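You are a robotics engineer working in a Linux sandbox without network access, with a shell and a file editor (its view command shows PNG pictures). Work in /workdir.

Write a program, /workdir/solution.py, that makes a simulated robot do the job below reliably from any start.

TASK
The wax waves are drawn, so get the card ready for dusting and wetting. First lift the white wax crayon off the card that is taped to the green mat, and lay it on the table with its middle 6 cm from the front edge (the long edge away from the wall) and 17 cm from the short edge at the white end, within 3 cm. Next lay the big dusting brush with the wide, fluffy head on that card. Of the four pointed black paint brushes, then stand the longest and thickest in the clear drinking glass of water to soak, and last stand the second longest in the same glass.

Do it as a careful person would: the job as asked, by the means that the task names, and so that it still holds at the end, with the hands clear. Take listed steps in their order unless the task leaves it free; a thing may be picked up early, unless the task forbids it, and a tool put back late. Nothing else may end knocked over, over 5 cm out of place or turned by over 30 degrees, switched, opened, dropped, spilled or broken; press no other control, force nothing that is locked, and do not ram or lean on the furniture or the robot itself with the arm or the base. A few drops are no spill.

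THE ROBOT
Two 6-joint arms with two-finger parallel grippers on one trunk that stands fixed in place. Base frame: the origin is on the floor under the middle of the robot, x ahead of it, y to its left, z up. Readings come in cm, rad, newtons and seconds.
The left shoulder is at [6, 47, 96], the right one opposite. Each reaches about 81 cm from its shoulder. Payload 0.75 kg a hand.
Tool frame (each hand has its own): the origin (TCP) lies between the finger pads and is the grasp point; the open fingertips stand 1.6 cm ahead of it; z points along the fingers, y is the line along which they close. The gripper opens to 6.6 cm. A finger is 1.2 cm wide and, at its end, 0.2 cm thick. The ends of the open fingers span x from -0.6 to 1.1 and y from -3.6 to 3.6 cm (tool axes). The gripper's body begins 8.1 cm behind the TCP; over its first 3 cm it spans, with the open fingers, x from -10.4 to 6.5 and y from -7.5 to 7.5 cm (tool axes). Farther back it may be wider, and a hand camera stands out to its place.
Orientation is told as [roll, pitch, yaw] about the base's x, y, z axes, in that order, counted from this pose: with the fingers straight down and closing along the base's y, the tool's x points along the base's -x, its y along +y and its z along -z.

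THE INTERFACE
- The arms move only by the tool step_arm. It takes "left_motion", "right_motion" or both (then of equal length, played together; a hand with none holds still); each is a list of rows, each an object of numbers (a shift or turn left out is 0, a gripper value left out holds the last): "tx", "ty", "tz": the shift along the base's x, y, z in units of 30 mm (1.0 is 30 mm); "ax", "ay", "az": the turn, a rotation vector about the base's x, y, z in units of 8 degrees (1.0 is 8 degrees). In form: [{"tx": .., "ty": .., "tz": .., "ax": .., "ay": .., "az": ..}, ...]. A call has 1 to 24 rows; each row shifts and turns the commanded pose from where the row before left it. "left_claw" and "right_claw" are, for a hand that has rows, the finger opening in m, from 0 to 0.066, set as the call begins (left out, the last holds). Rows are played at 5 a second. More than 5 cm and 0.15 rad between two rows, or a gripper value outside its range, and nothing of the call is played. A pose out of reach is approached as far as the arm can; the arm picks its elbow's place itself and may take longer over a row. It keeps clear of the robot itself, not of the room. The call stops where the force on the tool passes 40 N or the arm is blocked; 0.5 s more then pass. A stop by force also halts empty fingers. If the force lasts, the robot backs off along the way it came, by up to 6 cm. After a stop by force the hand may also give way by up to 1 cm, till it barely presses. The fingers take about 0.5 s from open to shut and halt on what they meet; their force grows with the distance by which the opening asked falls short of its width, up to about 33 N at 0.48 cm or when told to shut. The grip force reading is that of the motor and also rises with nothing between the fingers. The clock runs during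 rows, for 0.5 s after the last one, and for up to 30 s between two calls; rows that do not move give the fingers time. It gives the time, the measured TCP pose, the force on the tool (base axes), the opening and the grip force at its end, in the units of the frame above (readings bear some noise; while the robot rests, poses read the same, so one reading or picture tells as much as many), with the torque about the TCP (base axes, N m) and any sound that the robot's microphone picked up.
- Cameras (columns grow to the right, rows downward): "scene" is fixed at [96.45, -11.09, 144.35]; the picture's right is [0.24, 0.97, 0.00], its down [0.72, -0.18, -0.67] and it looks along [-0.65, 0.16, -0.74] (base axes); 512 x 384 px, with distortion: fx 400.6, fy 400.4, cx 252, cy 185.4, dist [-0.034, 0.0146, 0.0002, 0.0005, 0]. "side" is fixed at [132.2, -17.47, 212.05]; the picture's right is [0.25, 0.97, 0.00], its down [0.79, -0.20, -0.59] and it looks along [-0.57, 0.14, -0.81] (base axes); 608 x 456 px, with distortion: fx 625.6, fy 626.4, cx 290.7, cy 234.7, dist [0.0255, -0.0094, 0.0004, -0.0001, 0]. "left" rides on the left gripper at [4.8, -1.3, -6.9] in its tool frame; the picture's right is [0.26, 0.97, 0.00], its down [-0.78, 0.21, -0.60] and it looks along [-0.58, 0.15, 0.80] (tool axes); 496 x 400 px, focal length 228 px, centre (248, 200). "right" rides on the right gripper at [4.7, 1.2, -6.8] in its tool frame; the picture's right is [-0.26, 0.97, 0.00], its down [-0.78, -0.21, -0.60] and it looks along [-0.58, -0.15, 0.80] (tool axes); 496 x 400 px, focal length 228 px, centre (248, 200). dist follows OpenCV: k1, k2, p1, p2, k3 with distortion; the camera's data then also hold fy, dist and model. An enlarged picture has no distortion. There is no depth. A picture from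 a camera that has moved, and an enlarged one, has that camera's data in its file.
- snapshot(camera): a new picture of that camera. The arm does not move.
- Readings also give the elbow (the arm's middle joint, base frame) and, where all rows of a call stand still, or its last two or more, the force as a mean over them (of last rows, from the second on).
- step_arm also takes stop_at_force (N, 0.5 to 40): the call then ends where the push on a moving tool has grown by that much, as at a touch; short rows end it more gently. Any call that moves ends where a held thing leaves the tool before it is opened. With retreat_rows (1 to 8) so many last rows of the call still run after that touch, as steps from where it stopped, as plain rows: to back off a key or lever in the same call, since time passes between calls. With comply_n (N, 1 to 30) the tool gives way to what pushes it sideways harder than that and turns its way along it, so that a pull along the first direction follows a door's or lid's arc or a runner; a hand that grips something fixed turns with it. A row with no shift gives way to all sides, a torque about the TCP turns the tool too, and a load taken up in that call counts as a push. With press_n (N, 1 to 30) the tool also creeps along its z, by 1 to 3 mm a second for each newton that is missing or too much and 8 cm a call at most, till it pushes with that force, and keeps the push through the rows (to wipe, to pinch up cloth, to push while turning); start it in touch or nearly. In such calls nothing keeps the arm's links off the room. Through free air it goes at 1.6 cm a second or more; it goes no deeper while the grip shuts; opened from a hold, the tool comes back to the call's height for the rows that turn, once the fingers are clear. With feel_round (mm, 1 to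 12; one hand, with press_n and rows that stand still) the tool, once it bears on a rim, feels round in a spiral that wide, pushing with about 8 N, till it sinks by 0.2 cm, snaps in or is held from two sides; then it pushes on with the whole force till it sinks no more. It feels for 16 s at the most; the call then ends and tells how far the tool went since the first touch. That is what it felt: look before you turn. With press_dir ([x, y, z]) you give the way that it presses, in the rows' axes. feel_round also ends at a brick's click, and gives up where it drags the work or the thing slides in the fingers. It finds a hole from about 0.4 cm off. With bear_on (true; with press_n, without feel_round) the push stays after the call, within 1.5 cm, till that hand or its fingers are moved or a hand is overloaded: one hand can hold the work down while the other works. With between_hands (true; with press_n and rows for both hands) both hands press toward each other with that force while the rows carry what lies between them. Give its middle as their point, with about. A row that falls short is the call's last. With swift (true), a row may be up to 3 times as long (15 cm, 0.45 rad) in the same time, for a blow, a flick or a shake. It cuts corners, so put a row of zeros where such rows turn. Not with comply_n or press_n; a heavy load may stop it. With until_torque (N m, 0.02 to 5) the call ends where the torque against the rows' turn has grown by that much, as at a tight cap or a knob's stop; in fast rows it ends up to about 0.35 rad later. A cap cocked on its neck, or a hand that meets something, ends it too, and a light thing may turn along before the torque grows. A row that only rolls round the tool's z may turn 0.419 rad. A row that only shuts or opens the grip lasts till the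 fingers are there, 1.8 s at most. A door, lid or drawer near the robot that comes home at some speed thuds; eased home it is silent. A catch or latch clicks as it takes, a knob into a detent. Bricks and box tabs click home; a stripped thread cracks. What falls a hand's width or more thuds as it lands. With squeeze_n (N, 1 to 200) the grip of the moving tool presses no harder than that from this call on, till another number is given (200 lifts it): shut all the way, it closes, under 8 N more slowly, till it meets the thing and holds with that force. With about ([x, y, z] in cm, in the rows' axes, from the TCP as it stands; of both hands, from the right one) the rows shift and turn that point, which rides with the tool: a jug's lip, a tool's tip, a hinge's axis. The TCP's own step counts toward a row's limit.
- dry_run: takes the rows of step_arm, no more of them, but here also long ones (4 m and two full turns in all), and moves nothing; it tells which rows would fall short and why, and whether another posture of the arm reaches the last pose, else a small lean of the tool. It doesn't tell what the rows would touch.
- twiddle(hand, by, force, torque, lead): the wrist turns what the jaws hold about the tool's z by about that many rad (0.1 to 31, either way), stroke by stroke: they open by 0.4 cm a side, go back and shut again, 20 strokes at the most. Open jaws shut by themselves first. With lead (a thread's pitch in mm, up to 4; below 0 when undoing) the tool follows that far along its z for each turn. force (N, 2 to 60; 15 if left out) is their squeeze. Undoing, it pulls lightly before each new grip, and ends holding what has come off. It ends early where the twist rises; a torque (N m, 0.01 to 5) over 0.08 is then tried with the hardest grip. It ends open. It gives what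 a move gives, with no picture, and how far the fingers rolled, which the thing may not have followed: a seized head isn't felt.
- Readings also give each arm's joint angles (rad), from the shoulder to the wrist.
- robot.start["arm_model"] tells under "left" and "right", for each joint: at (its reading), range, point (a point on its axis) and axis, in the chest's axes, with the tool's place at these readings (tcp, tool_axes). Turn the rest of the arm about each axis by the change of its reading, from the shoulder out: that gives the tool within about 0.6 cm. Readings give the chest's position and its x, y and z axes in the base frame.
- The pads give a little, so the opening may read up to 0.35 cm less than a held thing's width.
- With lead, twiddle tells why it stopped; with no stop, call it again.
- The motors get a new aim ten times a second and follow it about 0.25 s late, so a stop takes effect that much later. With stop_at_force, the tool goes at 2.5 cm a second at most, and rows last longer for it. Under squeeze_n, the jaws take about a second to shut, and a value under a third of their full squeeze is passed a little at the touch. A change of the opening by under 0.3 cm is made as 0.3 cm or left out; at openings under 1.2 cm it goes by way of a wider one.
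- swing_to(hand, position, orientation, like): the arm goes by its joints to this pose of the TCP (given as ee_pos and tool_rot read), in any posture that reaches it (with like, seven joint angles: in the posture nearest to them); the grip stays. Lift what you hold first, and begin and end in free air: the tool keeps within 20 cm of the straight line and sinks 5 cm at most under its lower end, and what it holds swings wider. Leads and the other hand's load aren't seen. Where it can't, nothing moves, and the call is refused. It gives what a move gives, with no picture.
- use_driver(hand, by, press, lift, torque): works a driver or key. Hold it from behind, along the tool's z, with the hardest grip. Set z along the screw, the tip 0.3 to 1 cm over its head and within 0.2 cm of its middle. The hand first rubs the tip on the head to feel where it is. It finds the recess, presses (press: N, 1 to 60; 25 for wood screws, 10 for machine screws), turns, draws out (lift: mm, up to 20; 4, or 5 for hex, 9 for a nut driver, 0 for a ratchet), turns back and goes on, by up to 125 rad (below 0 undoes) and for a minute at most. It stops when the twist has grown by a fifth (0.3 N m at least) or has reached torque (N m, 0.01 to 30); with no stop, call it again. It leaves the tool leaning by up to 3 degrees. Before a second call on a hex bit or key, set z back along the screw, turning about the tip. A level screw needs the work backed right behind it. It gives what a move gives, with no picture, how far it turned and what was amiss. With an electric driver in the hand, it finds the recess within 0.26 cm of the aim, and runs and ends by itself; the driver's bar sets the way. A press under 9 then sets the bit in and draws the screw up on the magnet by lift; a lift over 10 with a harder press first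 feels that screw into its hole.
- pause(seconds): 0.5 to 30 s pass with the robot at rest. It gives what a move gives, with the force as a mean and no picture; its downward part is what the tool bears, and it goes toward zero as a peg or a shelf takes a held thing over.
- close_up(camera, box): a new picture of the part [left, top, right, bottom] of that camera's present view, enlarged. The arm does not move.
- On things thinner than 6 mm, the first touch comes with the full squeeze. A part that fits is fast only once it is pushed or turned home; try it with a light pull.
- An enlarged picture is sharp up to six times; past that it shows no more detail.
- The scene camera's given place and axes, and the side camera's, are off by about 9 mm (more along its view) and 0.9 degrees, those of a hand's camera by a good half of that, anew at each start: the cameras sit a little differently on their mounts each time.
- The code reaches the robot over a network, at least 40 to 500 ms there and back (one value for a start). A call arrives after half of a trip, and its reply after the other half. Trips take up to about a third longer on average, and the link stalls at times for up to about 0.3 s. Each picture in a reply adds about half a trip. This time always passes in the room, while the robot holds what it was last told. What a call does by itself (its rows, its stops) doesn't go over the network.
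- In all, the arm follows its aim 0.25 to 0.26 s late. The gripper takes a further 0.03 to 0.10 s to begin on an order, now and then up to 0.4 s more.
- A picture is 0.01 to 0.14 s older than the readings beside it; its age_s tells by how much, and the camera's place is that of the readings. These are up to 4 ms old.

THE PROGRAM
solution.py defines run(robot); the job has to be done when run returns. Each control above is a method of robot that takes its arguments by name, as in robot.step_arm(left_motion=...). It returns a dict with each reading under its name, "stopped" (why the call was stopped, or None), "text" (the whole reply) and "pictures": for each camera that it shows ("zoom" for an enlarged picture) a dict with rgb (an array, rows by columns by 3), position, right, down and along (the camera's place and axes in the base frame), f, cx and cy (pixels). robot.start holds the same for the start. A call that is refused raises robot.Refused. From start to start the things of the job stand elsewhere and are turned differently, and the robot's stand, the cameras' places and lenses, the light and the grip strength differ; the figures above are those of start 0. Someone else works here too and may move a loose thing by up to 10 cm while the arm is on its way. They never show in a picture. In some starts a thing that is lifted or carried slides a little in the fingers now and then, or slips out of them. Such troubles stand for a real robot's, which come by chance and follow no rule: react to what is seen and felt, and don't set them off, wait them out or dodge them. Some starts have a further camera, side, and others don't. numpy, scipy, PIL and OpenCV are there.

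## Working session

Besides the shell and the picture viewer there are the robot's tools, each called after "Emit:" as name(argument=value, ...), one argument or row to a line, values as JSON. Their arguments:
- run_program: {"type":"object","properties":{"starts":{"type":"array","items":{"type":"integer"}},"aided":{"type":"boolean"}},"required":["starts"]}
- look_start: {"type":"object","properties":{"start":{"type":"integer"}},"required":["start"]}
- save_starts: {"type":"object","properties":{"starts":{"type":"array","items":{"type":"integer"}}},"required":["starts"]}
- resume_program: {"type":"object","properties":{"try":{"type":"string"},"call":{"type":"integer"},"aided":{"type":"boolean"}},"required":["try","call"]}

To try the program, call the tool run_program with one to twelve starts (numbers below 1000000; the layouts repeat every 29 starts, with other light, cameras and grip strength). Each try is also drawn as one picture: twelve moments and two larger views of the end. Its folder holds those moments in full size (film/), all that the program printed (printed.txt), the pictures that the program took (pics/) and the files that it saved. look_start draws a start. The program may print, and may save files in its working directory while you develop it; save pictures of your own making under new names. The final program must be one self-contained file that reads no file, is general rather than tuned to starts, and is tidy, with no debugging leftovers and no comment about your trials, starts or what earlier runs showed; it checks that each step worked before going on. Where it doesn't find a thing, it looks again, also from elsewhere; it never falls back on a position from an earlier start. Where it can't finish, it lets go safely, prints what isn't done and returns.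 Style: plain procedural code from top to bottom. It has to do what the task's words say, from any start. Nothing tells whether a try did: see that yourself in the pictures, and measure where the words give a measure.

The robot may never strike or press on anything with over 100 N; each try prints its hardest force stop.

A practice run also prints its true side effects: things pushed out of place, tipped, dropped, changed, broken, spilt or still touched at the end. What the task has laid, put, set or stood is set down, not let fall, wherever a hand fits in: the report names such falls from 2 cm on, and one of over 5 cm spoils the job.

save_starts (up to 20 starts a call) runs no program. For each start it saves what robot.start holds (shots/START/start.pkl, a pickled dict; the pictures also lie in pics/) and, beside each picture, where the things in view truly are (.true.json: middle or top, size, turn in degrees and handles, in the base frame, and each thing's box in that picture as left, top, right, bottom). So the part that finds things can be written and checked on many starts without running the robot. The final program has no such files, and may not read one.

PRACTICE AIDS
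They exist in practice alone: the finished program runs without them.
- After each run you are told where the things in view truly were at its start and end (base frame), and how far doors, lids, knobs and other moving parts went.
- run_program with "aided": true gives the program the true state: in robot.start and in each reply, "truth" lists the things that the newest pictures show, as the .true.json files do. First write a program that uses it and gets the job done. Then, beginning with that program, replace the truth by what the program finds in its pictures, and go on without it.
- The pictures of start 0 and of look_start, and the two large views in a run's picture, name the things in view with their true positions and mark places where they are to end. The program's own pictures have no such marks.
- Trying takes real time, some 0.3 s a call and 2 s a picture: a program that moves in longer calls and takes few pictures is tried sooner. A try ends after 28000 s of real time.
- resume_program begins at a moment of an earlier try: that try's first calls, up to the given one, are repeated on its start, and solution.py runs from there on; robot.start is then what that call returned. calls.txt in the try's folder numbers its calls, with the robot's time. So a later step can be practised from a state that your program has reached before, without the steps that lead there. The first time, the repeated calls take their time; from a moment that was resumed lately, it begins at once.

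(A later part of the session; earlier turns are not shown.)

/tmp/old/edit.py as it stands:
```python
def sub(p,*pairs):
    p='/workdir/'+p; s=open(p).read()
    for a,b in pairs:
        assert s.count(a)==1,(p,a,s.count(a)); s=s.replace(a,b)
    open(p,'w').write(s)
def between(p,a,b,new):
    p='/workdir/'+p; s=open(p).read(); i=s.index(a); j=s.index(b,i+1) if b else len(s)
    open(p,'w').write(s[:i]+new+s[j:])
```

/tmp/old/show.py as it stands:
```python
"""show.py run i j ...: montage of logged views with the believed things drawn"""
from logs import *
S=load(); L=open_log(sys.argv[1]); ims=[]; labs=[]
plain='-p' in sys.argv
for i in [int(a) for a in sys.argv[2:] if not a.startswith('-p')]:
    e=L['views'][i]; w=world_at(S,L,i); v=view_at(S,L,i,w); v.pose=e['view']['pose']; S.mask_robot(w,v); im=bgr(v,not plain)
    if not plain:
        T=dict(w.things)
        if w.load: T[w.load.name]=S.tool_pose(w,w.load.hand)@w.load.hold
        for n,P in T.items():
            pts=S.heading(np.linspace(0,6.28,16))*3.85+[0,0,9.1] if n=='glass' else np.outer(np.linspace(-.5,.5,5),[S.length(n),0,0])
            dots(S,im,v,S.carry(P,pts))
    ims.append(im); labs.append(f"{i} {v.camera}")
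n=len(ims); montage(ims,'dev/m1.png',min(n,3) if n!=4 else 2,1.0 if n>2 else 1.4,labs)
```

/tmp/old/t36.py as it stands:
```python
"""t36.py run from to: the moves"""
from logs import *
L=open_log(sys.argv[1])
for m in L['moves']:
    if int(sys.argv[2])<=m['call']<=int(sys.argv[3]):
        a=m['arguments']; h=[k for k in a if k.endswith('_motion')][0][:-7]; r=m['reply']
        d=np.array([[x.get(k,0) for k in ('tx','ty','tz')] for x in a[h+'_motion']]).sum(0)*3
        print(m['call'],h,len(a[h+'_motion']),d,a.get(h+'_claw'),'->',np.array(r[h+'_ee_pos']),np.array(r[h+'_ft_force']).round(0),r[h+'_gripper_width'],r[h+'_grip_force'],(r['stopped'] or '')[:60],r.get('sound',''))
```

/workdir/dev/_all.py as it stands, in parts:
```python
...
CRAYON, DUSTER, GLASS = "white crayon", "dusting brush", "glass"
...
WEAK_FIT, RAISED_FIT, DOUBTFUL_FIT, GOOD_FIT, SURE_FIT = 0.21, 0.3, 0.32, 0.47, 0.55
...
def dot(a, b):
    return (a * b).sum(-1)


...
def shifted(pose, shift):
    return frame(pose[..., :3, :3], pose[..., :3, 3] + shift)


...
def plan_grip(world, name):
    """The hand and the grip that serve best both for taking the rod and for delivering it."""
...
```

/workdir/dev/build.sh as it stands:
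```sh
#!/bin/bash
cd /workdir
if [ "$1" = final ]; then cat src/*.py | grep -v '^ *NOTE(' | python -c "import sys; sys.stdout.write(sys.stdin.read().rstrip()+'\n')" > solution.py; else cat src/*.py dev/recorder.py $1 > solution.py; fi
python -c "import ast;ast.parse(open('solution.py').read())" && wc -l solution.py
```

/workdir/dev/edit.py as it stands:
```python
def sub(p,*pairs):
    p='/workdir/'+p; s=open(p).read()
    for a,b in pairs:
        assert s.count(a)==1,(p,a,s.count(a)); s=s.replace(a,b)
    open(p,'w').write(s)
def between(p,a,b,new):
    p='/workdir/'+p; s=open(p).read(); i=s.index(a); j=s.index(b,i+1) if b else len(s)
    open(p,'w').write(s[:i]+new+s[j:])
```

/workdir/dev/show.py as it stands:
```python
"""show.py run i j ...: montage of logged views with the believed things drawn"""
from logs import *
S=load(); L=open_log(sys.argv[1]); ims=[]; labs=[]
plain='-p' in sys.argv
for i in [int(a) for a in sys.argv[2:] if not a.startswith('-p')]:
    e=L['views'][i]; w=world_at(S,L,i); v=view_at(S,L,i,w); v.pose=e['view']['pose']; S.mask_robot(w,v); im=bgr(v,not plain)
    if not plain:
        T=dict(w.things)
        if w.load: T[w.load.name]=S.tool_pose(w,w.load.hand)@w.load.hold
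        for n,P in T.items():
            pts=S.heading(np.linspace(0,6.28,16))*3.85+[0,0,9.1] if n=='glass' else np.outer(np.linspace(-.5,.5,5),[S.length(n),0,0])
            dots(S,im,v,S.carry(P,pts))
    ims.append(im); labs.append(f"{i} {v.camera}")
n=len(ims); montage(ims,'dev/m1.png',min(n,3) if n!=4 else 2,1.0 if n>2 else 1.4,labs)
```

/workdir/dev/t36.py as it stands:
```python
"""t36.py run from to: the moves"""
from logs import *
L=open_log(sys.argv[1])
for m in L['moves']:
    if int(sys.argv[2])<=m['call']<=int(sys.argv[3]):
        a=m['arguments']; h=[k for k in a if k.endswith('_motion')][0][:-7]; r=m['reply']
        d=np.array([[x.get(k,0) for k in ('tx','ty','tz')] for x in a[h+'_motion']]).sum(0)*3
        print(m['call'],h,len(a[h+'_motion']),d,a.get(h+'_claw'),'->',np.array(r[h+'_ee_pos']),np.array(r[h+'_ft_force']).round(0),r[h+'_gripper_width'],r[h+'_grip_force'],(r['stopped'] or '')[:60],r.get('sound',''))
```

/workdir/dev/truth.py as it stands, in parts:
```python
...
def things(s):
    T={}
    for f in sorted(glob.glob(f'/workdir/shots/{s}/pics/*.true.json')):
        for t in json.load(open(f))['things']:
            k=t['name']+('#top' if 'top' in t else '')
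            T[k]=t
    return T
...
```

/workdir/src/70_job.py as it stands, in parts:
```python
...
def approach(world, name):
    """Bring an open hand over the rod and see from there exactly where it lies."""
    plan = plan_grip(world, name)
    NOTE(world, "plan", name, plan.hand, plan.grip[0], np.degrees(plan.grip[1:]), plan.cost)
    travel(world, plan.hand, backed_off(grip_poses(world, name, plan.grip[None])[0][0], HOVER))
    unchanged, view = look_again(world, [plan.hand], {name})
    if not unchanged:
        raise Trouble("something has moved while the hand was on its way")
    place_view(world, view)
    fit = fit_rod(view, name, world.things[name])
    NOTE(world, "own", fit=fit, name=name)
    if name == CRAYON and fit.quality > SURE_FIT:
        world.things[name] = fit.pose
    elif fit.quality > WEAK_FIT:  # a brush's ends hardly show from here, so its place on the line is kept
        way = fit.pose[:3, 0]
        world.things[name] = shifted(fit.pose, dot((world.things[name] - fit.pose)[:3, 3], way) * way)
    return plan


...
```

Emit:
run_program(
  starts=[128,129,130,131],
)

```text
start 128: the program ran to its end; ended at 348 s after 188 calls; force stops 0; side effects: none; picture: runs/034_start128/film.png
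truly, at the start (base frame, cm): white wax crayon middle [60.6, -7.0, 76.7], turned 124.0 degrees; front of the craft table top [85.2, -35.0, 76.0], turned -45.0 degrees; soft dusting brush middle [49.5, -1.4, 77.0], turned 45.0 degrees; watercolour card middle [62.0, -7.2, 76.2], turned -45.0 degrees; thick paint brush middle [49.4, 22.7, 76.6], turned 22.0 degrees; brush glass top [32.0, 12.4, 77.2], turned -20.0 degrees; medium paint brush middle [40.8, 1.1, 76.4], turned 54.0 degrees; brush glass middle [32.0, 12.4, 80.6], turned -20.0 degrees; flat greeting card middle [64.3, 19.1, 76.0], turned -48.0 degrees; left-edge tape strip middle [58.3, -3.2, 76.3], turned -135.0 degrees; small craft mat middle [62.2, -7.1, 76.1], turned -45.0 degrees; top-edge tape strip middle [66.9, -2.3, 76.2], turned -45.0 degrees; bottom-edge tape strip middle [57.1, -12.0, 76.2], turned -45.0 degrees; hello stamp middle [70.0, 38.9, 77.3], turned -57.0 degrees
truly, at the end (base frame, cm): white wax crayon middle [37.8, 2.5, 76.4], turned 59.0 degrees; front of the craft table top [85.2, -35.0, 76.0], turned -45.0 degrees; soft dusting brush middle [59.5, -9.5, 77.3], turned 44.0 degrees; watercolour card middle [61.1, -7.4, 76.2], turned -45.0 degrees; thick paint brush middle [34.1, 15.5, 86.1], turned -124.0 degrees; brush glass top [32.0, 12.4, 77.2], turned -20.0 degrees; medium paint brush middle [33.4, 9.7, 85.3], turned 139.0 degrees; brush glass middle [32.0, 12.4, 80.6], turned -20.0 degrees
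Done: lay the white crayon near the table's front edge.
Done: lay the dusting brush on the card.
Done: stand the longest paint brush in the glass.
Done: stand the second longest paint brush in the glass.
cpu 47.3 pictures 79 MB 517

start 129: the program ran to its end; ended at 301 s after 184 calls; force stops 0; side effects: none; picture: runs/034_start129/film.png
truly, at the start (base frame, cm): white wax crayon middle [37.9, -17.8, 76.7], turned 79.0 degrees; front of the craft table top [35.5, -55.0, 76.0], turned -90.0 degrees; soft dusting brush middle [36.1, -6.6, 77.0], turned 13.0 degrees; watercolour card middle [38.8, -18.9, 76.2], turned -90.0 degrees; thick paint brush middle [52.0, 5.3, 76.6], turned 178.0 degrees; brush glass top [37.8, 14.8, 77.2], turned -105.0 degrees; medium paint brush middle [36.1, 1.0, 76.4], turned 0.0 degrees; bottom-edge tape strip middle [31.8, -18.9, 76.2], turned -90.0 degrees; left-edge tape strip middle [39.0, -13.5, 76.3], turned 180.0 degrees; small craft mat middle [39.0, -19.0, 76.1], turned -90.0 degrees; right-edge tape strip middle [38.9, -24.4, 76.3], turned -179.0 degrees; top-edge tape strip middle [45.7, -18.9, 76.2], turned -90.0 degrees; brush glass middle [37.8, 14.8, 80.6], turned -105.0 degrees; practice card middle [61.0, -16.0, 76.0], turned -86.0 degrees; flat greeting card middle [59.0, -2.0, 76.0], turned -93.0 degrees; fine paint brush middle [62.2, -32.6, 76.3], turned 4.0 degrees
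truly, at the end (base frame, cm): white wax crayon middle [28.7, 4.6, 76.4], turned 0.0 degrees; front of the craft table top [35.5, -55.0, 76.0], turned -90.0 degrees; soft dusting brush middle [41.3, -19.0, 77.3], turned 179.0 degrees; watercolour card middle [39.2, -18.9, 76.2], turned -90.0 degrees; thick paint brush middle [41.3, 16.1, 86.2], turned -166.0 degrees; brush glass top [37.8, 14.8, 77.2], turned -105.0 degrees; medium paint brush middle [40.9, 14.6, 85.1], turned -172.0 degrees; brush glass middle [37.8, 14.8, 80.6], turned -105.0 degrees; bottom-edge tape strip middle [32.2, -18.9, 76.2], turned -90.0 degrees; right-edge tape strip middle [39.3, -24.4, 76.3], turned -179.0 degrees; small craft mat middle [39.4, -19.0, 76.1], turned -90.0 degrees
Done: lay the white crayon near the table's front edge.
Done: lay the dusting brush on the card.
Done: stand the longest paint brush in the glass.
Done: stand the second longest paint brush in the glass.
cpu 38.9 pictures 76 MB 395

start 130: the program ran to its end; ended at 315 s after 191 calls; force stops 0; side effects: none; picture: runs/034_start130/film.png
truly, at the start (base frame, cm): white wax crayon middle [37.9, -17.8, 76.7], turned 79.0 degrees; front of the craft table top [35.5, -55.0, 76.0], turned -90.0 degrees; soft dusting brush middle [34.9, -7.9, 77.0], turned -178.0 degrees; watercolour card middle [38.8, -18.9, 76.2], turned -90.0 degrees; thick paint brush middle [56.7, 9.6, 76.6], turned 152.0 degrees; brush glass top [37.4, 10.1, 77.2], turned 40.0 degrees; medium paint brush middle [35.7, -0.3, 76.4], turned -9.0 degrees; bottom-edge tape strip middle [31.8, -18.9, 76.2], turned -90.0 degrees; brush glass middle [37.4, 10.1, 80.6], turned 40.0 degrees; left-edge tape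 strip middle [39.0, -13.5, 76.3], turned 180.0 degrees; small craft mat middle [39.0, -19.0, 76.1], turned -90.0 degrees; right-edge tape strip middle [38.9, -24.4, 76.3], turned -180.0 degrees; top-edge tape strip middle [45.7, -18.9, 76.2], turned -90.0 degrees; practice card middle [61.0, -16.0, 76.0], turned -86.0 degrees; flat greeting card middle [59.0, -2.0, 76.0], turned -93.0 degrees; fine paint brush middle [62.2, -32.7, 76.3], turned 4.0 degrees
truly, at the end (base frame, cm): white wax crayon middle [28.4, 3.6, 76.4], turned -10.0 degrees; soft dusting brush middle [41.6, -18.9, 77.2], turned -180.0 degrees; watercolour card middle [39.5, -18.7, 76.2], turned -90.0 degrees; thick paint brush middle [40.6, 8.4, 86.2], turned 158.0 degrees; brush glass top [37.4, 10.1, 77.2], turned 40.0 degrees; medium paint brush middle [34.3, 10.9, 85.3], turned -35.0 degrees; brush glass middle [37.4, 10.1, 80.6], turned 40.0 degrees; bottom-edge tape strip middle [32.6, -18.7, 76.2], turned -90.0 degrees; right-edge tape strip middle [39.7, -24.2, 76.3], turned -179.0 degrees; small craft mat middle [39.7, -18.8, 76.1], turned -90.0 degrees
Done: lay the white crayon near the table's front edge.
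Done: lay the dusting brush on the card.
Done: stand the longest paint brush in the glass.
Done: stand the second longest paint brush in the glass.
cpu 39.0 pictures 81 MB 407

start 131: the program ran to its end; ended at 392 s after 183 calls; force stops 0; side effects: none; picture: runs/034_start131/film.png
truly, at the start (base frame, cm): white wax crayon middle [60.6, -7.0, 76.7], turned 124.0 degrees; front of the craft table top [85.2, -35.0, 76.0], turned -45.0 degrees; soft dusting brush middle [49.5, -1.4, 77.0], turned 45.0 degrees; watercolour card middle [62.0, -7.2, 76.2], turned -45.0 degrees; thick paint brush middle [53.1, 14.8, 76.6], turned -45.0 degrees; brush glass top [36.6, 15.4, 77.2], turned -107.0 degrees; medium paint brush middle [45.9, 4.0, 76.4], turned -135.0 degrees; brush glass middle [36.6, 15.4, 80.6], turned -107.0 degrees; bottom-edge tape strip middle [57.1, -12.0, 76.2], turned -45.0 degrees; flat greeting card middle [64.3, 19.1, 76.0], turned -48.0 degrees; left-edge tape strip middle [58.3, -3.2, 76.3], turned -135.0 degrees; small craft mat middle [62.2, -7.1, 76.1], turned -45.0 degrees; right-edge tape strip middle [66.0, -10.9, 76.3], turned -134.0 degrees; top-edge tape strip middle [66.9, -2.3, 76.2], turned -45.0 degrees; hello stamp middle [70.0, 38.9, 77.3], turned -57.0 degrees
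truly, at the end (base frame, cm): white wax crayon middle [39.0, 1.9, 76.4], turned 39.0 degrees; front of the craft table top [85.2, -35.0, 76.0], turned -45.0 degrees; soft dusting brush middle [58.7, -9.9, 77.3], turned 45.0 degrees; watercolour card middle [61.3, -7.1, 76.2], turned -45.0 degrees; thick paint brush middle [33.1, 14.2, 86.2], turned 16.0 degrees; brush glass top [36.6, 15.4, 77.2], turned -107.0 degrees; medium paint brush middle [33.5, 15.5, 85.2], turned 14.0 degrees; wiping cloth middle [41.8, 67.0, 88.3], its own corners [[27.5, 67.3, 88.3], [41.0, 52.9, 88.3], [55.5, 66.5, 88.4], [42.0, 80.9, 88.3]], 100% lying open; brush glass middle [36.6, 15.4, 80.6], turned -107.0 degrees
Done: lay the white crayon near the table's front edge.
Done: lay the dusting brush on the card.
Done: stand the longest paint brush in the glass.
Done: stand the second longest paint brush in the glass.
cpu 41.6 pictures 77 MB 528
```

```bash
cd /workdir && export OPENBLAS_NUM_THREADS=1; grep -n -i "dusting" runs/034_start131/notes.txt | cut -c1-170; python dev/show.py 034_start131 27 28 29 30 31 32 33 34 35
```

```text
3:[32 v13 94s]   search scene dusting brush q 0.96 shown 1.00 at [49.72 -1.14 76.77] way [0.68 0.73 0.05]
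9:       dusting brush at [49.72 -1.14 76.77] way [0.68 0.73 0.05]
14:[38 v18 112s]   follow right dusting brush q 0.42 shown 0.66 at [49.82 -1.01 76.74] way [0.67 0.74 0.05]
20:       dusting brush at [49.76 -1.18 76.71] way [0.68 0.73 0.05]
24:[64 v27 162s] plan dusting brush right -3.5 [20.  0.  0.] 1.93
26:[67 v29 171s] changed set() ['glass', 'dusting brush', 'longest paint brush', 'second longest paint brush', 'white crayon'] [0.12 1.2  0.08 0.   0.   0.02]
27:[67 v29 171s] own dusting brush q 0.77 shown 1.00 at [50.34 -0.25 76.77] way [0.7  0.71 0.05]
33:[87 v36 209s] release dusting brush q 0.00 shown 0.00 at [60.67 -8.16 77.34] way [0.69 0.72 0.07]
39:       dusting brush at [59.13 -9.32 76.82] way [0.68 0.73 0.05]
52:       dusting brush at [59.09 -9.29 76.92] way [0.68 0.73 0.05]
67:       dusting brush at [59.11 -9.26 76.94] way [0.68 0.73 0.05]
71:Done: lay the dusting brush on the card.
```

View /workdir/dev/m1.png

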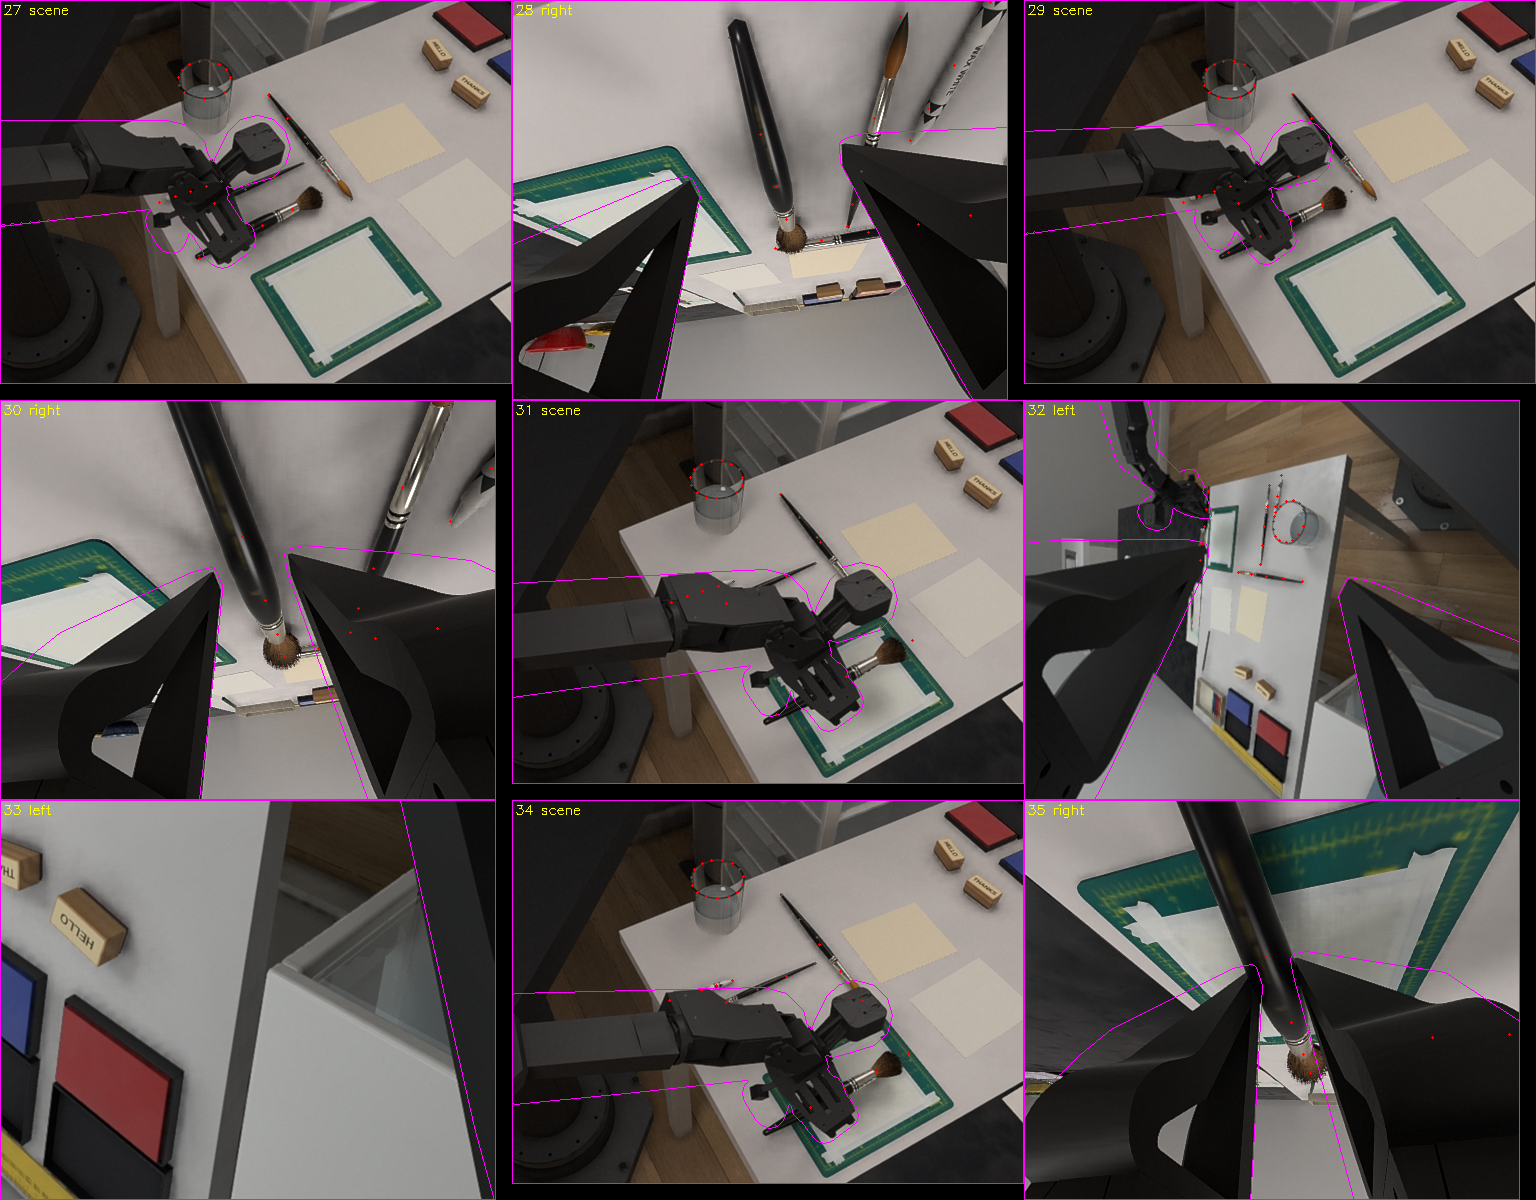

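```bash
cd /workdir && python - <<'E'
import sys; sys.path.insert(0,'dev')
from edit import *
sub('src/70_job.py',("""    plan = plan_grip(world, name)
""","""    plan, before = plan_grip(world, name), world.things[name]
"""),("""    if name == CRAYON and fit.quality > SURE_FIT:
        world.things[name] = fit.pose
    elif fit.quality > WEAK_FIT:  # a brush's ends hardly show from here, so its place on the line is kept
        way = fit.pose[:3, 0]
        world.things[name] = shifted(fit.pose, dot((world.things[name] - fit.pose)[:3, 3], way) * way)
""","""    pose = fit.pose if fit.quality > WEAK_FIT else world.things[name]
    if name != CRAYON:  # a brush's ends hardly show from here, so its place on its line is kept
        pose = shifted(pose, dot((before - pose)[:3, 3], pose[:3, 0]) * pose[:3, 0])
    world.things[name] = pose
"""))
E
dev/build.sh; sed -n '/^def approach/,/^def pick_up/p' src/70_job.py
```

```text
1813 solution.py
def approach(world, name):
    """Bring an open hand over the rod and see from there exactly where it lies."""
    plan, before = plan_grip(world, name), world.things[name]
    NOTE(world, "plan", name, plan.hand, plan.grip[0], np.degrees(plan.grip[1:]), plan.cost)
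    travel(world, plan.hand, backed_off(grip_poses(world, name, plan.grip[None])[0][0], HOVER))
    unchanged, view = look_again(world, [plan.hand], {name})
    if not unchanged:
        raise Trouble("something has moved while the hand was on its way")
    place_view(world, view)
    fit = fit_rod(view, name, world.things[name])
    NOTE(world, "own", fit=fit, name=name)
    pose = fit.pose if fit.quality > WEAK_FIT else world.things[name]
    if name != CRAYON:  # a brush's ends hardly show from here, so its place on its line is kept
        pose = shifted(pose, dot((before - pose)[:3, 3], pose[:3, 0]) * pose[:3, 0])
    world.things[name] = pose
    return plan


def pick_up(world, name):
```

Emit:
run_program(
  starts=[132,134,135,137],
)

```text
start 132: the program ran to its end; ended at 314 s after 179 calls; force stops 0; side effects: none; picture: runs/035_start132/film.png
truly, at the start (base frame, cm): white wax crayon middle [60.6, -7.0, 76.7], turned 124.0 degrees; front of the craft table top [85.2, -35.0, 76.0], turned -45.0 degrees; soft dusting brush middle [50.5, 0.4, 77.0], turned 52.0 degrees; watercolour card middle [62.0, -7.2, 76.2], turned -45.0 degrees; thick paint brush middle [53.1, 14.8, 76.6], turned -45.0 degrees; brush glass top [33.9, 10.9, 77.2], turned -128.0 degrees; medium paint brush middle [41.1, 3.5, 76.4], turned 66.0 degrees; brush glass middle [33.9, 10.9, 80.6], turned -128.0 degrees; bottom-edge tape strip middle [57.1, -12.0, 76.2], turned -45.0 degrees; left-edge tape strip middle [58.3, -3.2, 76.3], turned -135.0 degrees; flat greeting card middle [64.3, 19.1, 76.0], turned -48.0 degrees; small craft mat middle [62.2, -7.1, 76.1], turned -45.0 degrees; right-edge tape strip middle [66.0, -10.9, 76.3], turned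 -134.0 degrees; top-edge tape strip middle [66.9, -2.3, 76.2], turned -45.0 degrees
truly, at the end (base frame, cm): white wax crayon middle [37.3, 1.7, 76.4], turned 70.0 degrees; soft dusting brush middle [60.7, -8.6, 77.2], turned 45.0 degrees; watercolour card middle [61.6, -7.5, 76.2], turned -45.0 degrees; thick paint brush middle [34.4, 14.5, 86.2], turned -95.0 degrees; brush glass top [33.9, 10.9, 77.2], turned -128.0 degrees; medium paint brush middle [36.0, 8.5, 85.2], turned 148.0 degrees; brush glass middle [33.9, 10.9, 80.6], turned -128.0 degrees; wiping cloth middle [41.8, 67.0, 88.3], its own corners [[27.5, 67.3, 88.3], [41.0, 52.9, 88.3], [55.5, 66.5, 88.4], [42.0, 80.9, 88.3]], 100% lying open
Done: lay the white crayon near the table's front edge.
Done: lay the dusting brush on the card.
Done: stand the longest paint brush in the glass.
Done: stand the second longest paint brush in the glass.
cpu 37.9 pictures 76 MB 524

start 134: the program ran to its end; ended at 375 s after 223 calls; force stops 0; side effects: none; picture: runs/035_start134/film.png
truly, at the start (base frame, cm): white wax crayon middle [60.6, -7.0, 76.7], turned 124.0 degrees; front of the craft table top [85.2, -35.0, 76.0], turned -45.0 degrees; soft dusting brush middle [49.5, -1.4, 77.0], turned 45.0 degrees; watercolour card middle [62.0, -7.1, 76.2], turned -45.0 degrees; thick paint brush middle [54.7, 15.4, 76.6], turned 133.0 degrees; brush glass top [43.1, 13.6, 77.2], turned -88.0 degrees; medium paint brush middle [46.0, 5.0, 76.4], turned 45.0 degrees; brush glass middle [43.1, 13.6, 80.6], turned -88.0 degrees; bottom-edge tape strip middle [57.1, -12.0, 76.2], turned -45.0 degrees; left-edge tape strip middle [58.3, -3.2, 76.3], turned -135.0 degrees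; small craft mat middle [62.2, -7.0, 76.1], turned -45.0 degrees; right-edge tape strip middle [66.0, -10.9, 76.3], turned -134.0 degrees; flat greeting card middle [64.3, 19.1, 76.0], turned -48.0 degrees; top-edge tape strip middle [66.9, -2.2, 76.2], turned -45.0 degrees
truly, at the end (base frame, cm): white wax crayon middle [38.2, 2.1, 76.4], turned 40.0 degrees; front of the craft table top [85.2, -35.0, 76.0], turned -45.0 degrees; soft dusting brush middle [59.6, -9.5, 77.3], turned 45.0 degrees; watercolour card middle [61.3, -7.8, 76.2], turned -45.0 degrees; thick paint brush middle [45.9, 16.0, 86.2], turned -137.0 degrees; brush glass top [43.1, 13.6, 77.2], turned -88.0 degrees; medium paint brush middle [41.1, 11.3, 85.2], turned 62.0 degrees; brush glass middle [43.1, 13.6, 80.6], turned -88.0 degrees
   call 108 STOPPED stopped in row 9 (left hand): the held thing left the tool; the commanded pose is now the measured one
Trying again, as the left hand was stopped (stopped in row 9 (left hand): the held thing left the tool; the commanded pose is now the measured one).
   call 128 STOPPED stopped in row 8 (left hand): the held thing left the tool; the commanded pose is now the measured one
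Trying again, as the left hand was stopped (stopped in row 8 (left hand): the held thing left the tool; the commanded pose is now the measured one).
Done: lay the white crayon near the table's front edge.
Done: lay the dusting brush on the card.
Done: stand the longest paint brush in the glass.
Done: stand the second longest paint brush in the glass.
cpu 50.4 pictures 94 MB 514

start 135: the program ran to its end; ended at 377 s after 194 calls; force stops 0; side effects: none; picture: runs/035_start135/film.png
truly, at the start (base frame, cm): white wax crayon middle [60.6, -7.0, 76.7], turned 124.0 degrees; front of the craft table top [85.2, -35.0, 76.0], turned -45.0 degrees; soft dusting brush middle [50.1, -3.8, 77.0], turned 49.0 degrees; watercolour card middle [62.0, -7.2, 76.2], turned -45.0 degrees; thick paint brush middle [53.1, 14.8, 76.6], turned -45.0 degrees; brush glass top [40.1, 15.1, 77.2], turned 84.0 degrees; medium paint brush middle [43.7, 1.7, 76.4], turned 44.0 degrees; brush glass middle [40.1, 15.1, 80.6], turned 84.0 degrees; flat greeting card middle [64.3, 19.1, 76.0], turned -48.0 degrees; left-edge tape strip middle [58.3, -3.2, 76.3], turned -135.0 degrees; small craft mat middle [62.2, -7.1, 76.1], turned -45.0 degrees; top-edge tape strip middle [66.9, -2.3, 76.2], turned -45.0 degrees; bottom-edge tape strip middle [57.1, -12.0, 76.2], turned -45.0 degrees; hello stamp middle [70.0, 38.9, 77.3], turned -57.0 degrees; practice card middle [75.7, 10.6, 76.0], turned -41.0 degrees
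truly, at the end (base frame, cm): white wax crayon middle [38.9, 1.9, 76.4], turned 40.0 degrees; front of the craft table top [85.2, -35.0, 76.0], turned -45.0 degrees; soft dusting brush middle [60.3, -8.9, 77.2], turned 45.0 degrees; watercolour card middle [61.8, -7.3, 76.2], turned -45.0 degrees; thick paint brush middle [40.8, 18.7, 86.2], turned -103.0 degrees; brush glass top [40.1, 15.1, 77.2], turned 84.0 degrees; medium paint brush middle [37.1, 14.1, 85.3], turned -2.0 degrees; brush glass middle [40.1, 15.1, 80.6], turned 84.0 degrees; wiping cloth middle [41.8, 67.0, 88.3], its own corners [[27.5, 67.3, 88.3], [41.0, 52.9, 88.3], [55.5, 66.5, 88.4], [42.0, 80.9, 88.3]], 100% lying open
Trying again, as something has moved while the hand was on its way.
Done: lay the white crayon near the table's front edge.
Done: lay the dusting brush on the card.
Done: stand the longest paint brush in the glass.
Done: stand the second longest paint brush in the glass.
cpu 43.0 pictures 84 MB 475

start 137: the program ran to its end; ended at 360 s after 184 calls; force stops 0; side effects: none; picture: runs/035_start137/film.png
truly, at the start (base frame, cm): white wax crayon middle [60.6, -7.0, 76.7], turned 124.0 degrees; soft dusting brush middle [48.9, -1.1, 77.0], turned 38.0 degrees; watercolour card middle [62.0, -7.2, 76.2], turned -45.0 degrees; thick paint brush middle [53.1, 14.8, 76.6], turned -45.0 degrees; brush glass top [38.0, 18.9, 77.2], turned -142.0 degrees; medium paint brush middle [39.2, 2.4, 76.4], turned 41.0 degrees; brush glass middle [38.0, 18.9, 80.6], turned -142.0 degrees; flat greeting card middle [64.3, 19.1, 76.0], turned -48.0 degrees; left-edge tape strip middle [58.3, -3.2, 76.3], turned -135.0 degrees
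truly, at the end (base frame, cm): white wax crayon middle [40.4, 0.0, 76.4], turned 40.0 degrees; front of the craft table top [85.2, -35.0, 76.0], turned -45.0 degrees; soft dusting brush middle [59.9, -9.3, 77.3], turned 45.0 degrees; watercolour card middle [61.3, -7.3, 76.2], turned -44.0 degrees; thick paint brush middle [41.0, 21.0, 86.2], turned -143.0 degrees; brush glass top [38.0, 18.9, 77.2], turned -142.0 degrees; medium paint brush middle [35.8, 16.7, 85.2], turned 59.0 degrees; brush glass middle [38.0, 18.9, 80.6], turned -142.0 degrees; wiping cloth middle [41.8, 67.0, 88.3], its own corners [[27.5, 67.3, 88.3], [41.0, 52.9, 88.3], [55.5, 66.5, 88.4], [42.0, 80.9, 88.3]], 100% lying open
Done: lay the white crayon near the table's front edge.
Done: lay the dusting brush on the card.
Done: stand the longest paint brush in the glass.
Done: stand the second longest paint brush in the glass.
cpu 45.2 pictures 78 MB 470
```

```bash
cd /workdir && export OPENBLAS_NUM_THREADS=1; cut -c1-170 runs/035_start134/notes.txt | grep -v "^      " | grep -v "mat 0.0" | sed -n '14,50p'; python dev/t36.py 035_start134 100 150; grep -l "left the tool" runs/0[123]*/notes.txt | while read f; do echo $f; grep -B2 "STOPPED.*left the tool" $f | grep -v "^--" | cut -c1-110; done
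```

```text
[66 v29 137s] own dusting brush q 0.71 shown 1.00 at [50.61 -0.18 76.9 ] way [0.71 0.7  0.05]
[76 v31 151s] shut right off [0.19 0.22 0.25] 1.72 1.84 19.3
[80 v33 157s]   follow left second longest q 0.43 shown 1.00 at [46.6   5.66 76.29] way [0.7  0.71 0.01]
[80 v33 157s]   search scene second longest none
[81 v34 157s]   search left second longest q 0.76 shown 1.00 at [46.52  5.82 76.29] way [0.71 0.71 0.01]
[86 v36 166s] release dusting brush q 0.00 shown 0.00 at [61.01 -8.28 77.31] way [0.7  0.71 0.06]
[94 v39 179s] round set()
[94 v39 179s] plan longest paint brush left -2.5 [-10.  -8. 180.] 2.83
[97 v41 185s] own longest paint  q 0.95 shown 0.86 at [55.08 15.98 76.39] way [-0.7   0.72  0.  ]
[107 v43 198s] shut left off [ 0.06 -0.04  0.21] 0.99 1.04 20.1
   call 108 STOPPED stopped in row 9 (left hand): the held thing left the tool; the commanded pose is now the measured one
Trying again, as the left hand was stopped (stopped in row 9 (left hand): the held thing left the tool; the commanded pose is now the measured one).
[114 v47 208s]   search scene longest paint  q 0.87 shown 1.00 at [54.24 16.35 76.38] way [-0.67  0.75  0.  ]
[114 v47 208s] round set()
[114 v47 208s] plan longest paint brush left -2.5 [-10.   0. 180.] 3.05
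[117 v49 216s] own longest paint  q 0.94 shown 0.86 at [54.37 16.19 76.38] way [-0.67  0.75  0.  ]
[127 v51 230s] shut left off [ 0.21 -0.2   0.22] 0.96 1.04 19.9
   call 128 STOPPED stopped in row 8 (left hand): the held thing left the tool; the commanded pose is now the measured one
Trying again, as the left hand was stopped (stopped in row 8 (left hand): the held thing left the tool; the commanded pose is now the measured one).
[134 v55 239s]   search scene longest paint  q 0.88 shown 1.00 at [53.87 16.88 76.37] way [-0.67  0.74 -0.  ]
[134 v55 239s] round set()
[134 v55 239s] plan longest paint brush left -5.5 [-20.   0. 180.] 2.81
[137 v57 248s] own longest paint  q 0.93 shown 0.80 at [54.08 16.63 76.37] way [-0.68  0.74  0.  ]
[147 v59 262s] shut left off [ 0.05 -0.41  0.19] 0.73 0.88 27.5
[155 v64 273s] hold 1.0 0.02 1.68 longest paint  q 0.00 shown 0.00 at [47.65 18.05 98.5 ] way [-0.35 -0.32 -0.88]
[155 v64 273s] assumed longest paint  q 0.00 shown 0.00 at [48.06 18.41 99.34] way [-0.34 -0.32 -0.89]
[165 v70 286s] release longest paint  q 0.00 shown 0.00 at [45.96 16.82 86.94] way [-0.35 -0.35 -0.87]
[177 v74 306s]   standing left longest paint  q 0.69 shown 1.00 at [46.5  16.57 86.12] way [-0.43 -0.42 -0.8 ]
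[178 v74 309s] round set()
[178 v74 309s] plan second longest paint brush left -2.0 [10. -8.  0.] 2.65
[182 v76 318s] own second longest q 0.97 shown 0.91 at [46.98  6.1  76.25] way [0.7  0.71 0.01]
[187 v78 325s]   follow scene white crayon q 0.54 shown 1.00 at [38.21  2.2  76.25] way [-0.82 -0.57  0.  ]
[188 v79 325s]   search scene white crayon q 0.64 shown 1.00 at [38.15  2.19 76.25] way [-0.84 -0.55  0.  ]
[193 v79 334s] shut left off [ 0.01 -0.06  0.27] 0.73 0.77 27.1
[201 v84 344s] hold 0.25 0.04 1.04 second longest q 0.00 shown 0.00 at [40.36 10.58 97.29] way [ 0.19  0.36 -0.91]
[201 v84 344s] assumed second longest q 0.00 shown 0.00 at [40.31 10.55 97.54] way [ 0.19  0.39 -0.9 ]
[211 v90 357s] release second longest q 0.00 shown 0.00 at [41.11 12.72 86.46] way [ 0.22  0.38 -0.9 ]
100 left 5 [ 1.11 -0.06 -1.79] None -> [56.05 13.54 79.4 ] [-19.  12.   5.] 2.61 0.1  
103 left 3 [ 0.22 -0.12 -1.01] None -> [56.27 13.34 78.45] [-22.  15.   3.] 2.61 0.0  
104 left 3 [ 0.11  0.22 -1.04] None -> [56.36 13.45 78.  ] [-9.  6. 10.] 2.61 0.2  
105 left 1 [-0.06 -0.19  0.76] None -> [56.35 13.45 78.01] [-17.  13.   3.] 2.61 0.4  
106 left 3 [0 0 0] 0.015945454545454544 -> [56.42 13.37 77.9 ] [ 16. -12.   6.] 1.58 0.1  
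107 left 3 [0 0 0] 0.0 -> [56.41 13.45 77.91] [-10.   6.   2.] 0.99 20.1  
108 left 9 [-1.63  0.01  7.36] None -> [54.76 13.73 83.25] [-12.   9.  -1.] 0.0 14.3 stopped in row 9 (left hand): the held thing left the tool;  
109 left 22 [-23.25  15.6   28.55] None -> [ 32.17  28.98 112.57] [ 6. -8.  7.] 0.0 14.8  
110 left 1 [0 0 0] 0.066 -> [ 32.17  28.97 112.53] [ 8. -4.  4.] 6.6 0.0  
115 left 23 [ 22.94 -14.44 -29.32] None -> [54.56 14.87 83.33] [-16.  10.   2.] 6.6 0.1  
118 left 1 [0 0 0] 0.025445454545454545 -> [54.61 14.89 83.3 ] [-14.   8.   2.] 2.57 0.1  
119 left 4 [ 0.5  -0.96 -1.52] None -> [54.98 14.18 81.65] [-20.  13.   3.] 2.57 0.1  
120 left 4 [ 0.62  0.03 -2.05] None -> [55.43 13.88 79.52] [-19.  12.   5.] 2.57 0.0  
123 left 3 [ 0.   -0.27 -1.02] None -> [55.58 13.8  78.53] [-21.  13.   2.] 2.57 0.1  
124 left 3 [ 0.33  0.05 -0.97] None -> [55.82 13.68 78.02] [-22.  13.   6.] 2.57 0.0  
125 left 1 [-0.02 -0.12  0.75] None -> [55.89 13.64 78.02] [-9.  6.  2.] 2.57 0.1  
126 left 3 [0 0 0] 0.015945454545454544 -> [55.91 13.59 78.01] [ 8. -5.  2.] 1.62 0.1  
127 left 3 [0 0 0] 0.0 -> [55.9  13.53 78.06] [10. -6.  2.] 0.96 19.9  
128 left 9 [-0.75  0.97  7.42] None -> [55.07 14.61 83.17] [-14.   9.  -1.] 0.0 15.2 stopped in row 8 (left hand): the held thing left the tool;  
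129 left 22 [-23.55  14.7   28.62] None -> [ 32.27  28.99 112.67] [ 9. -6.  7.] 0.0 14.1  
130 left 1 [0 0 0] 0.066 -> [ 32.21  28.97 112.6 ] [ 6. -6.  2.] 6.6 0.0  
135 left 23 [ 23.85 -14.99 -29.6 ] None -> [55.42 14.2  82.86] [-18.  11.   2.] 6.6 0.0  
138 left 1 [0 0 0] 0.023809090909090908 -> [55.5  14.18 82.86] [-12.   6.   2.] 2.57 0.0  
139 left 4 [ 0.83 -1.08 -1.14] None -> [56.2  13.45 81.78] [-18.  11.   3.] 2.57 0.0  
140 left 4 [ 0.75 -0.52 -2.17] None -> [56.86 12.8  79.63] [-17.  13.   4.] 2.57 0.0  
143 left 3 [ 0.34 -0.43 -1.01] None -> [57.24 12.39 78.58] [-18.  11.   6.] 2.57 0.0  
144 left 3 [ 0.26  0.04 -0.91] None -> [57.62 12.23 78.17] [-22.  14.   8.] 2.28 0.3  
145 left 1 [0.11 0.06 0.78] None -> [57.64 12.23 78.16] [ 14. -10.   6.] 2.28 0.3  
146 left 3 [0 0 0] 0.014309090909090908 -> [57.45 12.05 78.13] [10. -7.  3.] 1.45 1.3  
147 left 3 [0 0 0] 0.0 -> [57.42 12.   78.13] [13. -9.  4.] 0.73 27.5  
148 left 9 [-1.51  1.76  7.12] None -> [55.99 14.   83.26] [ 21. -13.  -6.] 0.73 27.4  
149 left 24 [-7.59  6.46 17.66] None -> [ 48.66  20.53 103.52] [-8. 14.  0.] 0.73 27.0  
150 right 9 [15.4   6.64 -2.06] None -> [ 41.2  -29.87 112.41] [-13.  -1.  -3.] 6.6 0.0  
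runs/015_start6/notes.txt
[68 v29 149s] own dusting brush q 0.98 shown 0.76 err(rod axes) [-0.11  0.1   0.  ] yaw 0.4/0.0 pitch 2.9/3
[76 v31 160s] shut right off [0.15 0.3  0.29] 1.78 1.9 20.4
   call 78 STOPPED stopped in row 8 (right hand): the held thing left the tool; the commanded pose is now the 
runs/019_start20/notes.txt
[68 v29 142s] own dusting brush q 0.97 shown 0.76 err(rod axes) [ 1.15 -0.16  0.  ] yaw -0.2/0.0 pitch 2.9/3
[77 v31 156s] shut right off [-0.1   0.09  0.18] 1.78 1.9 18.2
   call 78 STOPPED stopped in row 8 (right hand): the held thing left the tool; the commanded pose is now the 
[116 v48 218s] own longest paint  q 0.91 shown 0.83 err(rod axes) [-0.13  0.21 -0.05] yaw -93.7/-94.0 pitch 0.
[125 v50 232s] shut left off [ 0.19 -0.11  0.31] 0.98 1.04 20.3
   call 126 STOPPED stopped in row 8 (left hand): the held thing left the tool; the commanded pose is now the 
runs/020_start24/notes.txt
[70 v29 167s] own dusting brush q 0.90 shown 0.76 err(rod axes) [ 1.13 -0.11 -0.  ] yaw -5.1/-5.0 pitch 2.9/3
[80 v31 184s] shut right off [0.05 0.25 0.23] 1.75 1.9 20.1
   call 81 STOPPED stopped in row 9 (right hand): the held thing left the tool; the commanded pose is now the 
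runs/022_start30/notes.txt
[39 v18 88s] own white crayon q 0.79 shown 1.00 err(rod axes) [-0.53  0.13 -0.08] yaw 124.2/124.0 pitch 0.0/0
[48 v20 99s] shut right off [0.2  0.16 0.26] 0.73 0.8 23.0
   call 50 STOPPED stopped in row 9 (right hand): the held thing left the tool; the commanded pose is now the 
runs/023_start30/notes.txt
[107 v46 187s] own longest paint  q 0.75 shown 0.86 err(rod axes) [-0.07 -0.13 -0.05] yaw 133.6/134.0 pitch -0
[116 v48 198s] shut left off [0.36 0.04 0.29] 0.99 1.04 19.7
   call 118 STOPPED stopped in row 21 (left hand): the held thing left the tool; the commanded pose is now the
[128 v54 222s] own longest paint  q 0.90 shown 0.77 err(rod axes) [ 0.33 -0.18 -0.05] yaw -163.8/-164.0 pitch 
[138 v56 235s] shut left off [0.19 0.12 0.34] 0.96 1.04 20.4
   call 139 STOPPED stopped in row 8 (left hand): the held thing left the tool; the commanded pose is now the 
runs/023_start56/notes.txt
[103 v40 205s] own longest paint  q 0.84 shown 0.77 err(rod axes) [ 0.17 -0.16 -0.05] yaw 87.5/87.0 pitch 0.0/
[113 v42 221s] shut left off [ 0.21 -0.15  0.49] 0.97 1.04 20.1
   call 114 STOPPED stopped in row 9 (left hand): the held thing left the tool; the commanded pose is now the 
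runs/023_start69/notes.txt
[81 v32 162s]   calibrate scene 88 199 7.85
[82 v33 162s]   calibrate left 84 166 15.3
   call 84 STOPPED stopped in row 5 (right hand): the held thing left the tool; the commanded pose is now the 
runs/030_start115/notes.txt
[144 v59 245s] own second longest q 0.81 shown 1.00 at [47.52  3.28 76.31] way [0.66 0.75 0.01]
[154 v61 258s] shut right off [0.1  0.1  0.23] 0.65 0.68 26.6
   call 156 STOPPED stopped in row 6 (right hand): the held thing left the tool; the commanded pose is now the
runs/032_start123/notes.txt
[100 v41 202s] own longest paint  q 0.81 shown 0.77 at [48.32  3.12 76.24] way [ 0. -1.  0.]
[110 v43 216s] shut left off [ 0.08 -0.26  0.2 ] 1.02 1.13 20.1
   call 111 STOPPED stopped in row 9 (left hand): the held thing left the tool; the commanded pose is now the 
[121 v49 236s] own longest paint  q 0.91 shown 0.83 at [47.84  5.31 76.25] way [-0.05 -1.    0.  ]
[130 v51 250s] shut left off [ 0.12 -0.26  0.24] 1.05 1.04 18.7
   call 132 STOPPED stopped in row 11 (left hand): the held thing left the tool; the commanded pose is now the
runs/035_start134/notes.txt
[97 v41 185s] own longest paint  q 0.95 shown 0.86 at [55.08 15.98 76.39] way [-0.7   0.72  0.  ]
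[107 v43 198s] shut left off [ 0.06 -0.04  0.21] 0.99 1.04 20.1
   call 108 STOPPED stopped in row 9 (left hand): the held thing left the tool; the commanded pose is now the 
[117 v49 216s] own longest paint  q 0.94 shown 0.86 at [54.37 16.19 76.38] way [-0.67  0.75  0.  ]
[127 v51 230s] shut left off [ 0.21 -0.2   0.22] 0.96 1.04 19.9
   call 128 STOPPED stopped in row 8 (left hand): the held thing left the tool; the commanded pose is now the 
```

```bash
cd /workdir && cat dev/build.sh && dev/build.sh final && wc -l solution.py && awk 'length>120' solution.py | wc -l && python -m pyflakes solution.py; grep -n "open(\|pickle\|NOTE\|truth\|imwrite\|save" solution.py
```

```text
#!/bin/bash
cd /workdir
if [ "$1" = final ]; then cat src/*.py | grep -v '^ *NOTE(' | python -c "import sys; sys.stdout.write(sys.stdin.read().rstrip()+'\n')" > solution.py; else cat src/*.py dev/recorder.py $1 > solution.py; fi
python -c "import ast;ast.parse(open('solution.py').read())" && wc -l solution.py
1698 solution.py
1698 solution.py
0
python3.13: No module named pyflakes
```

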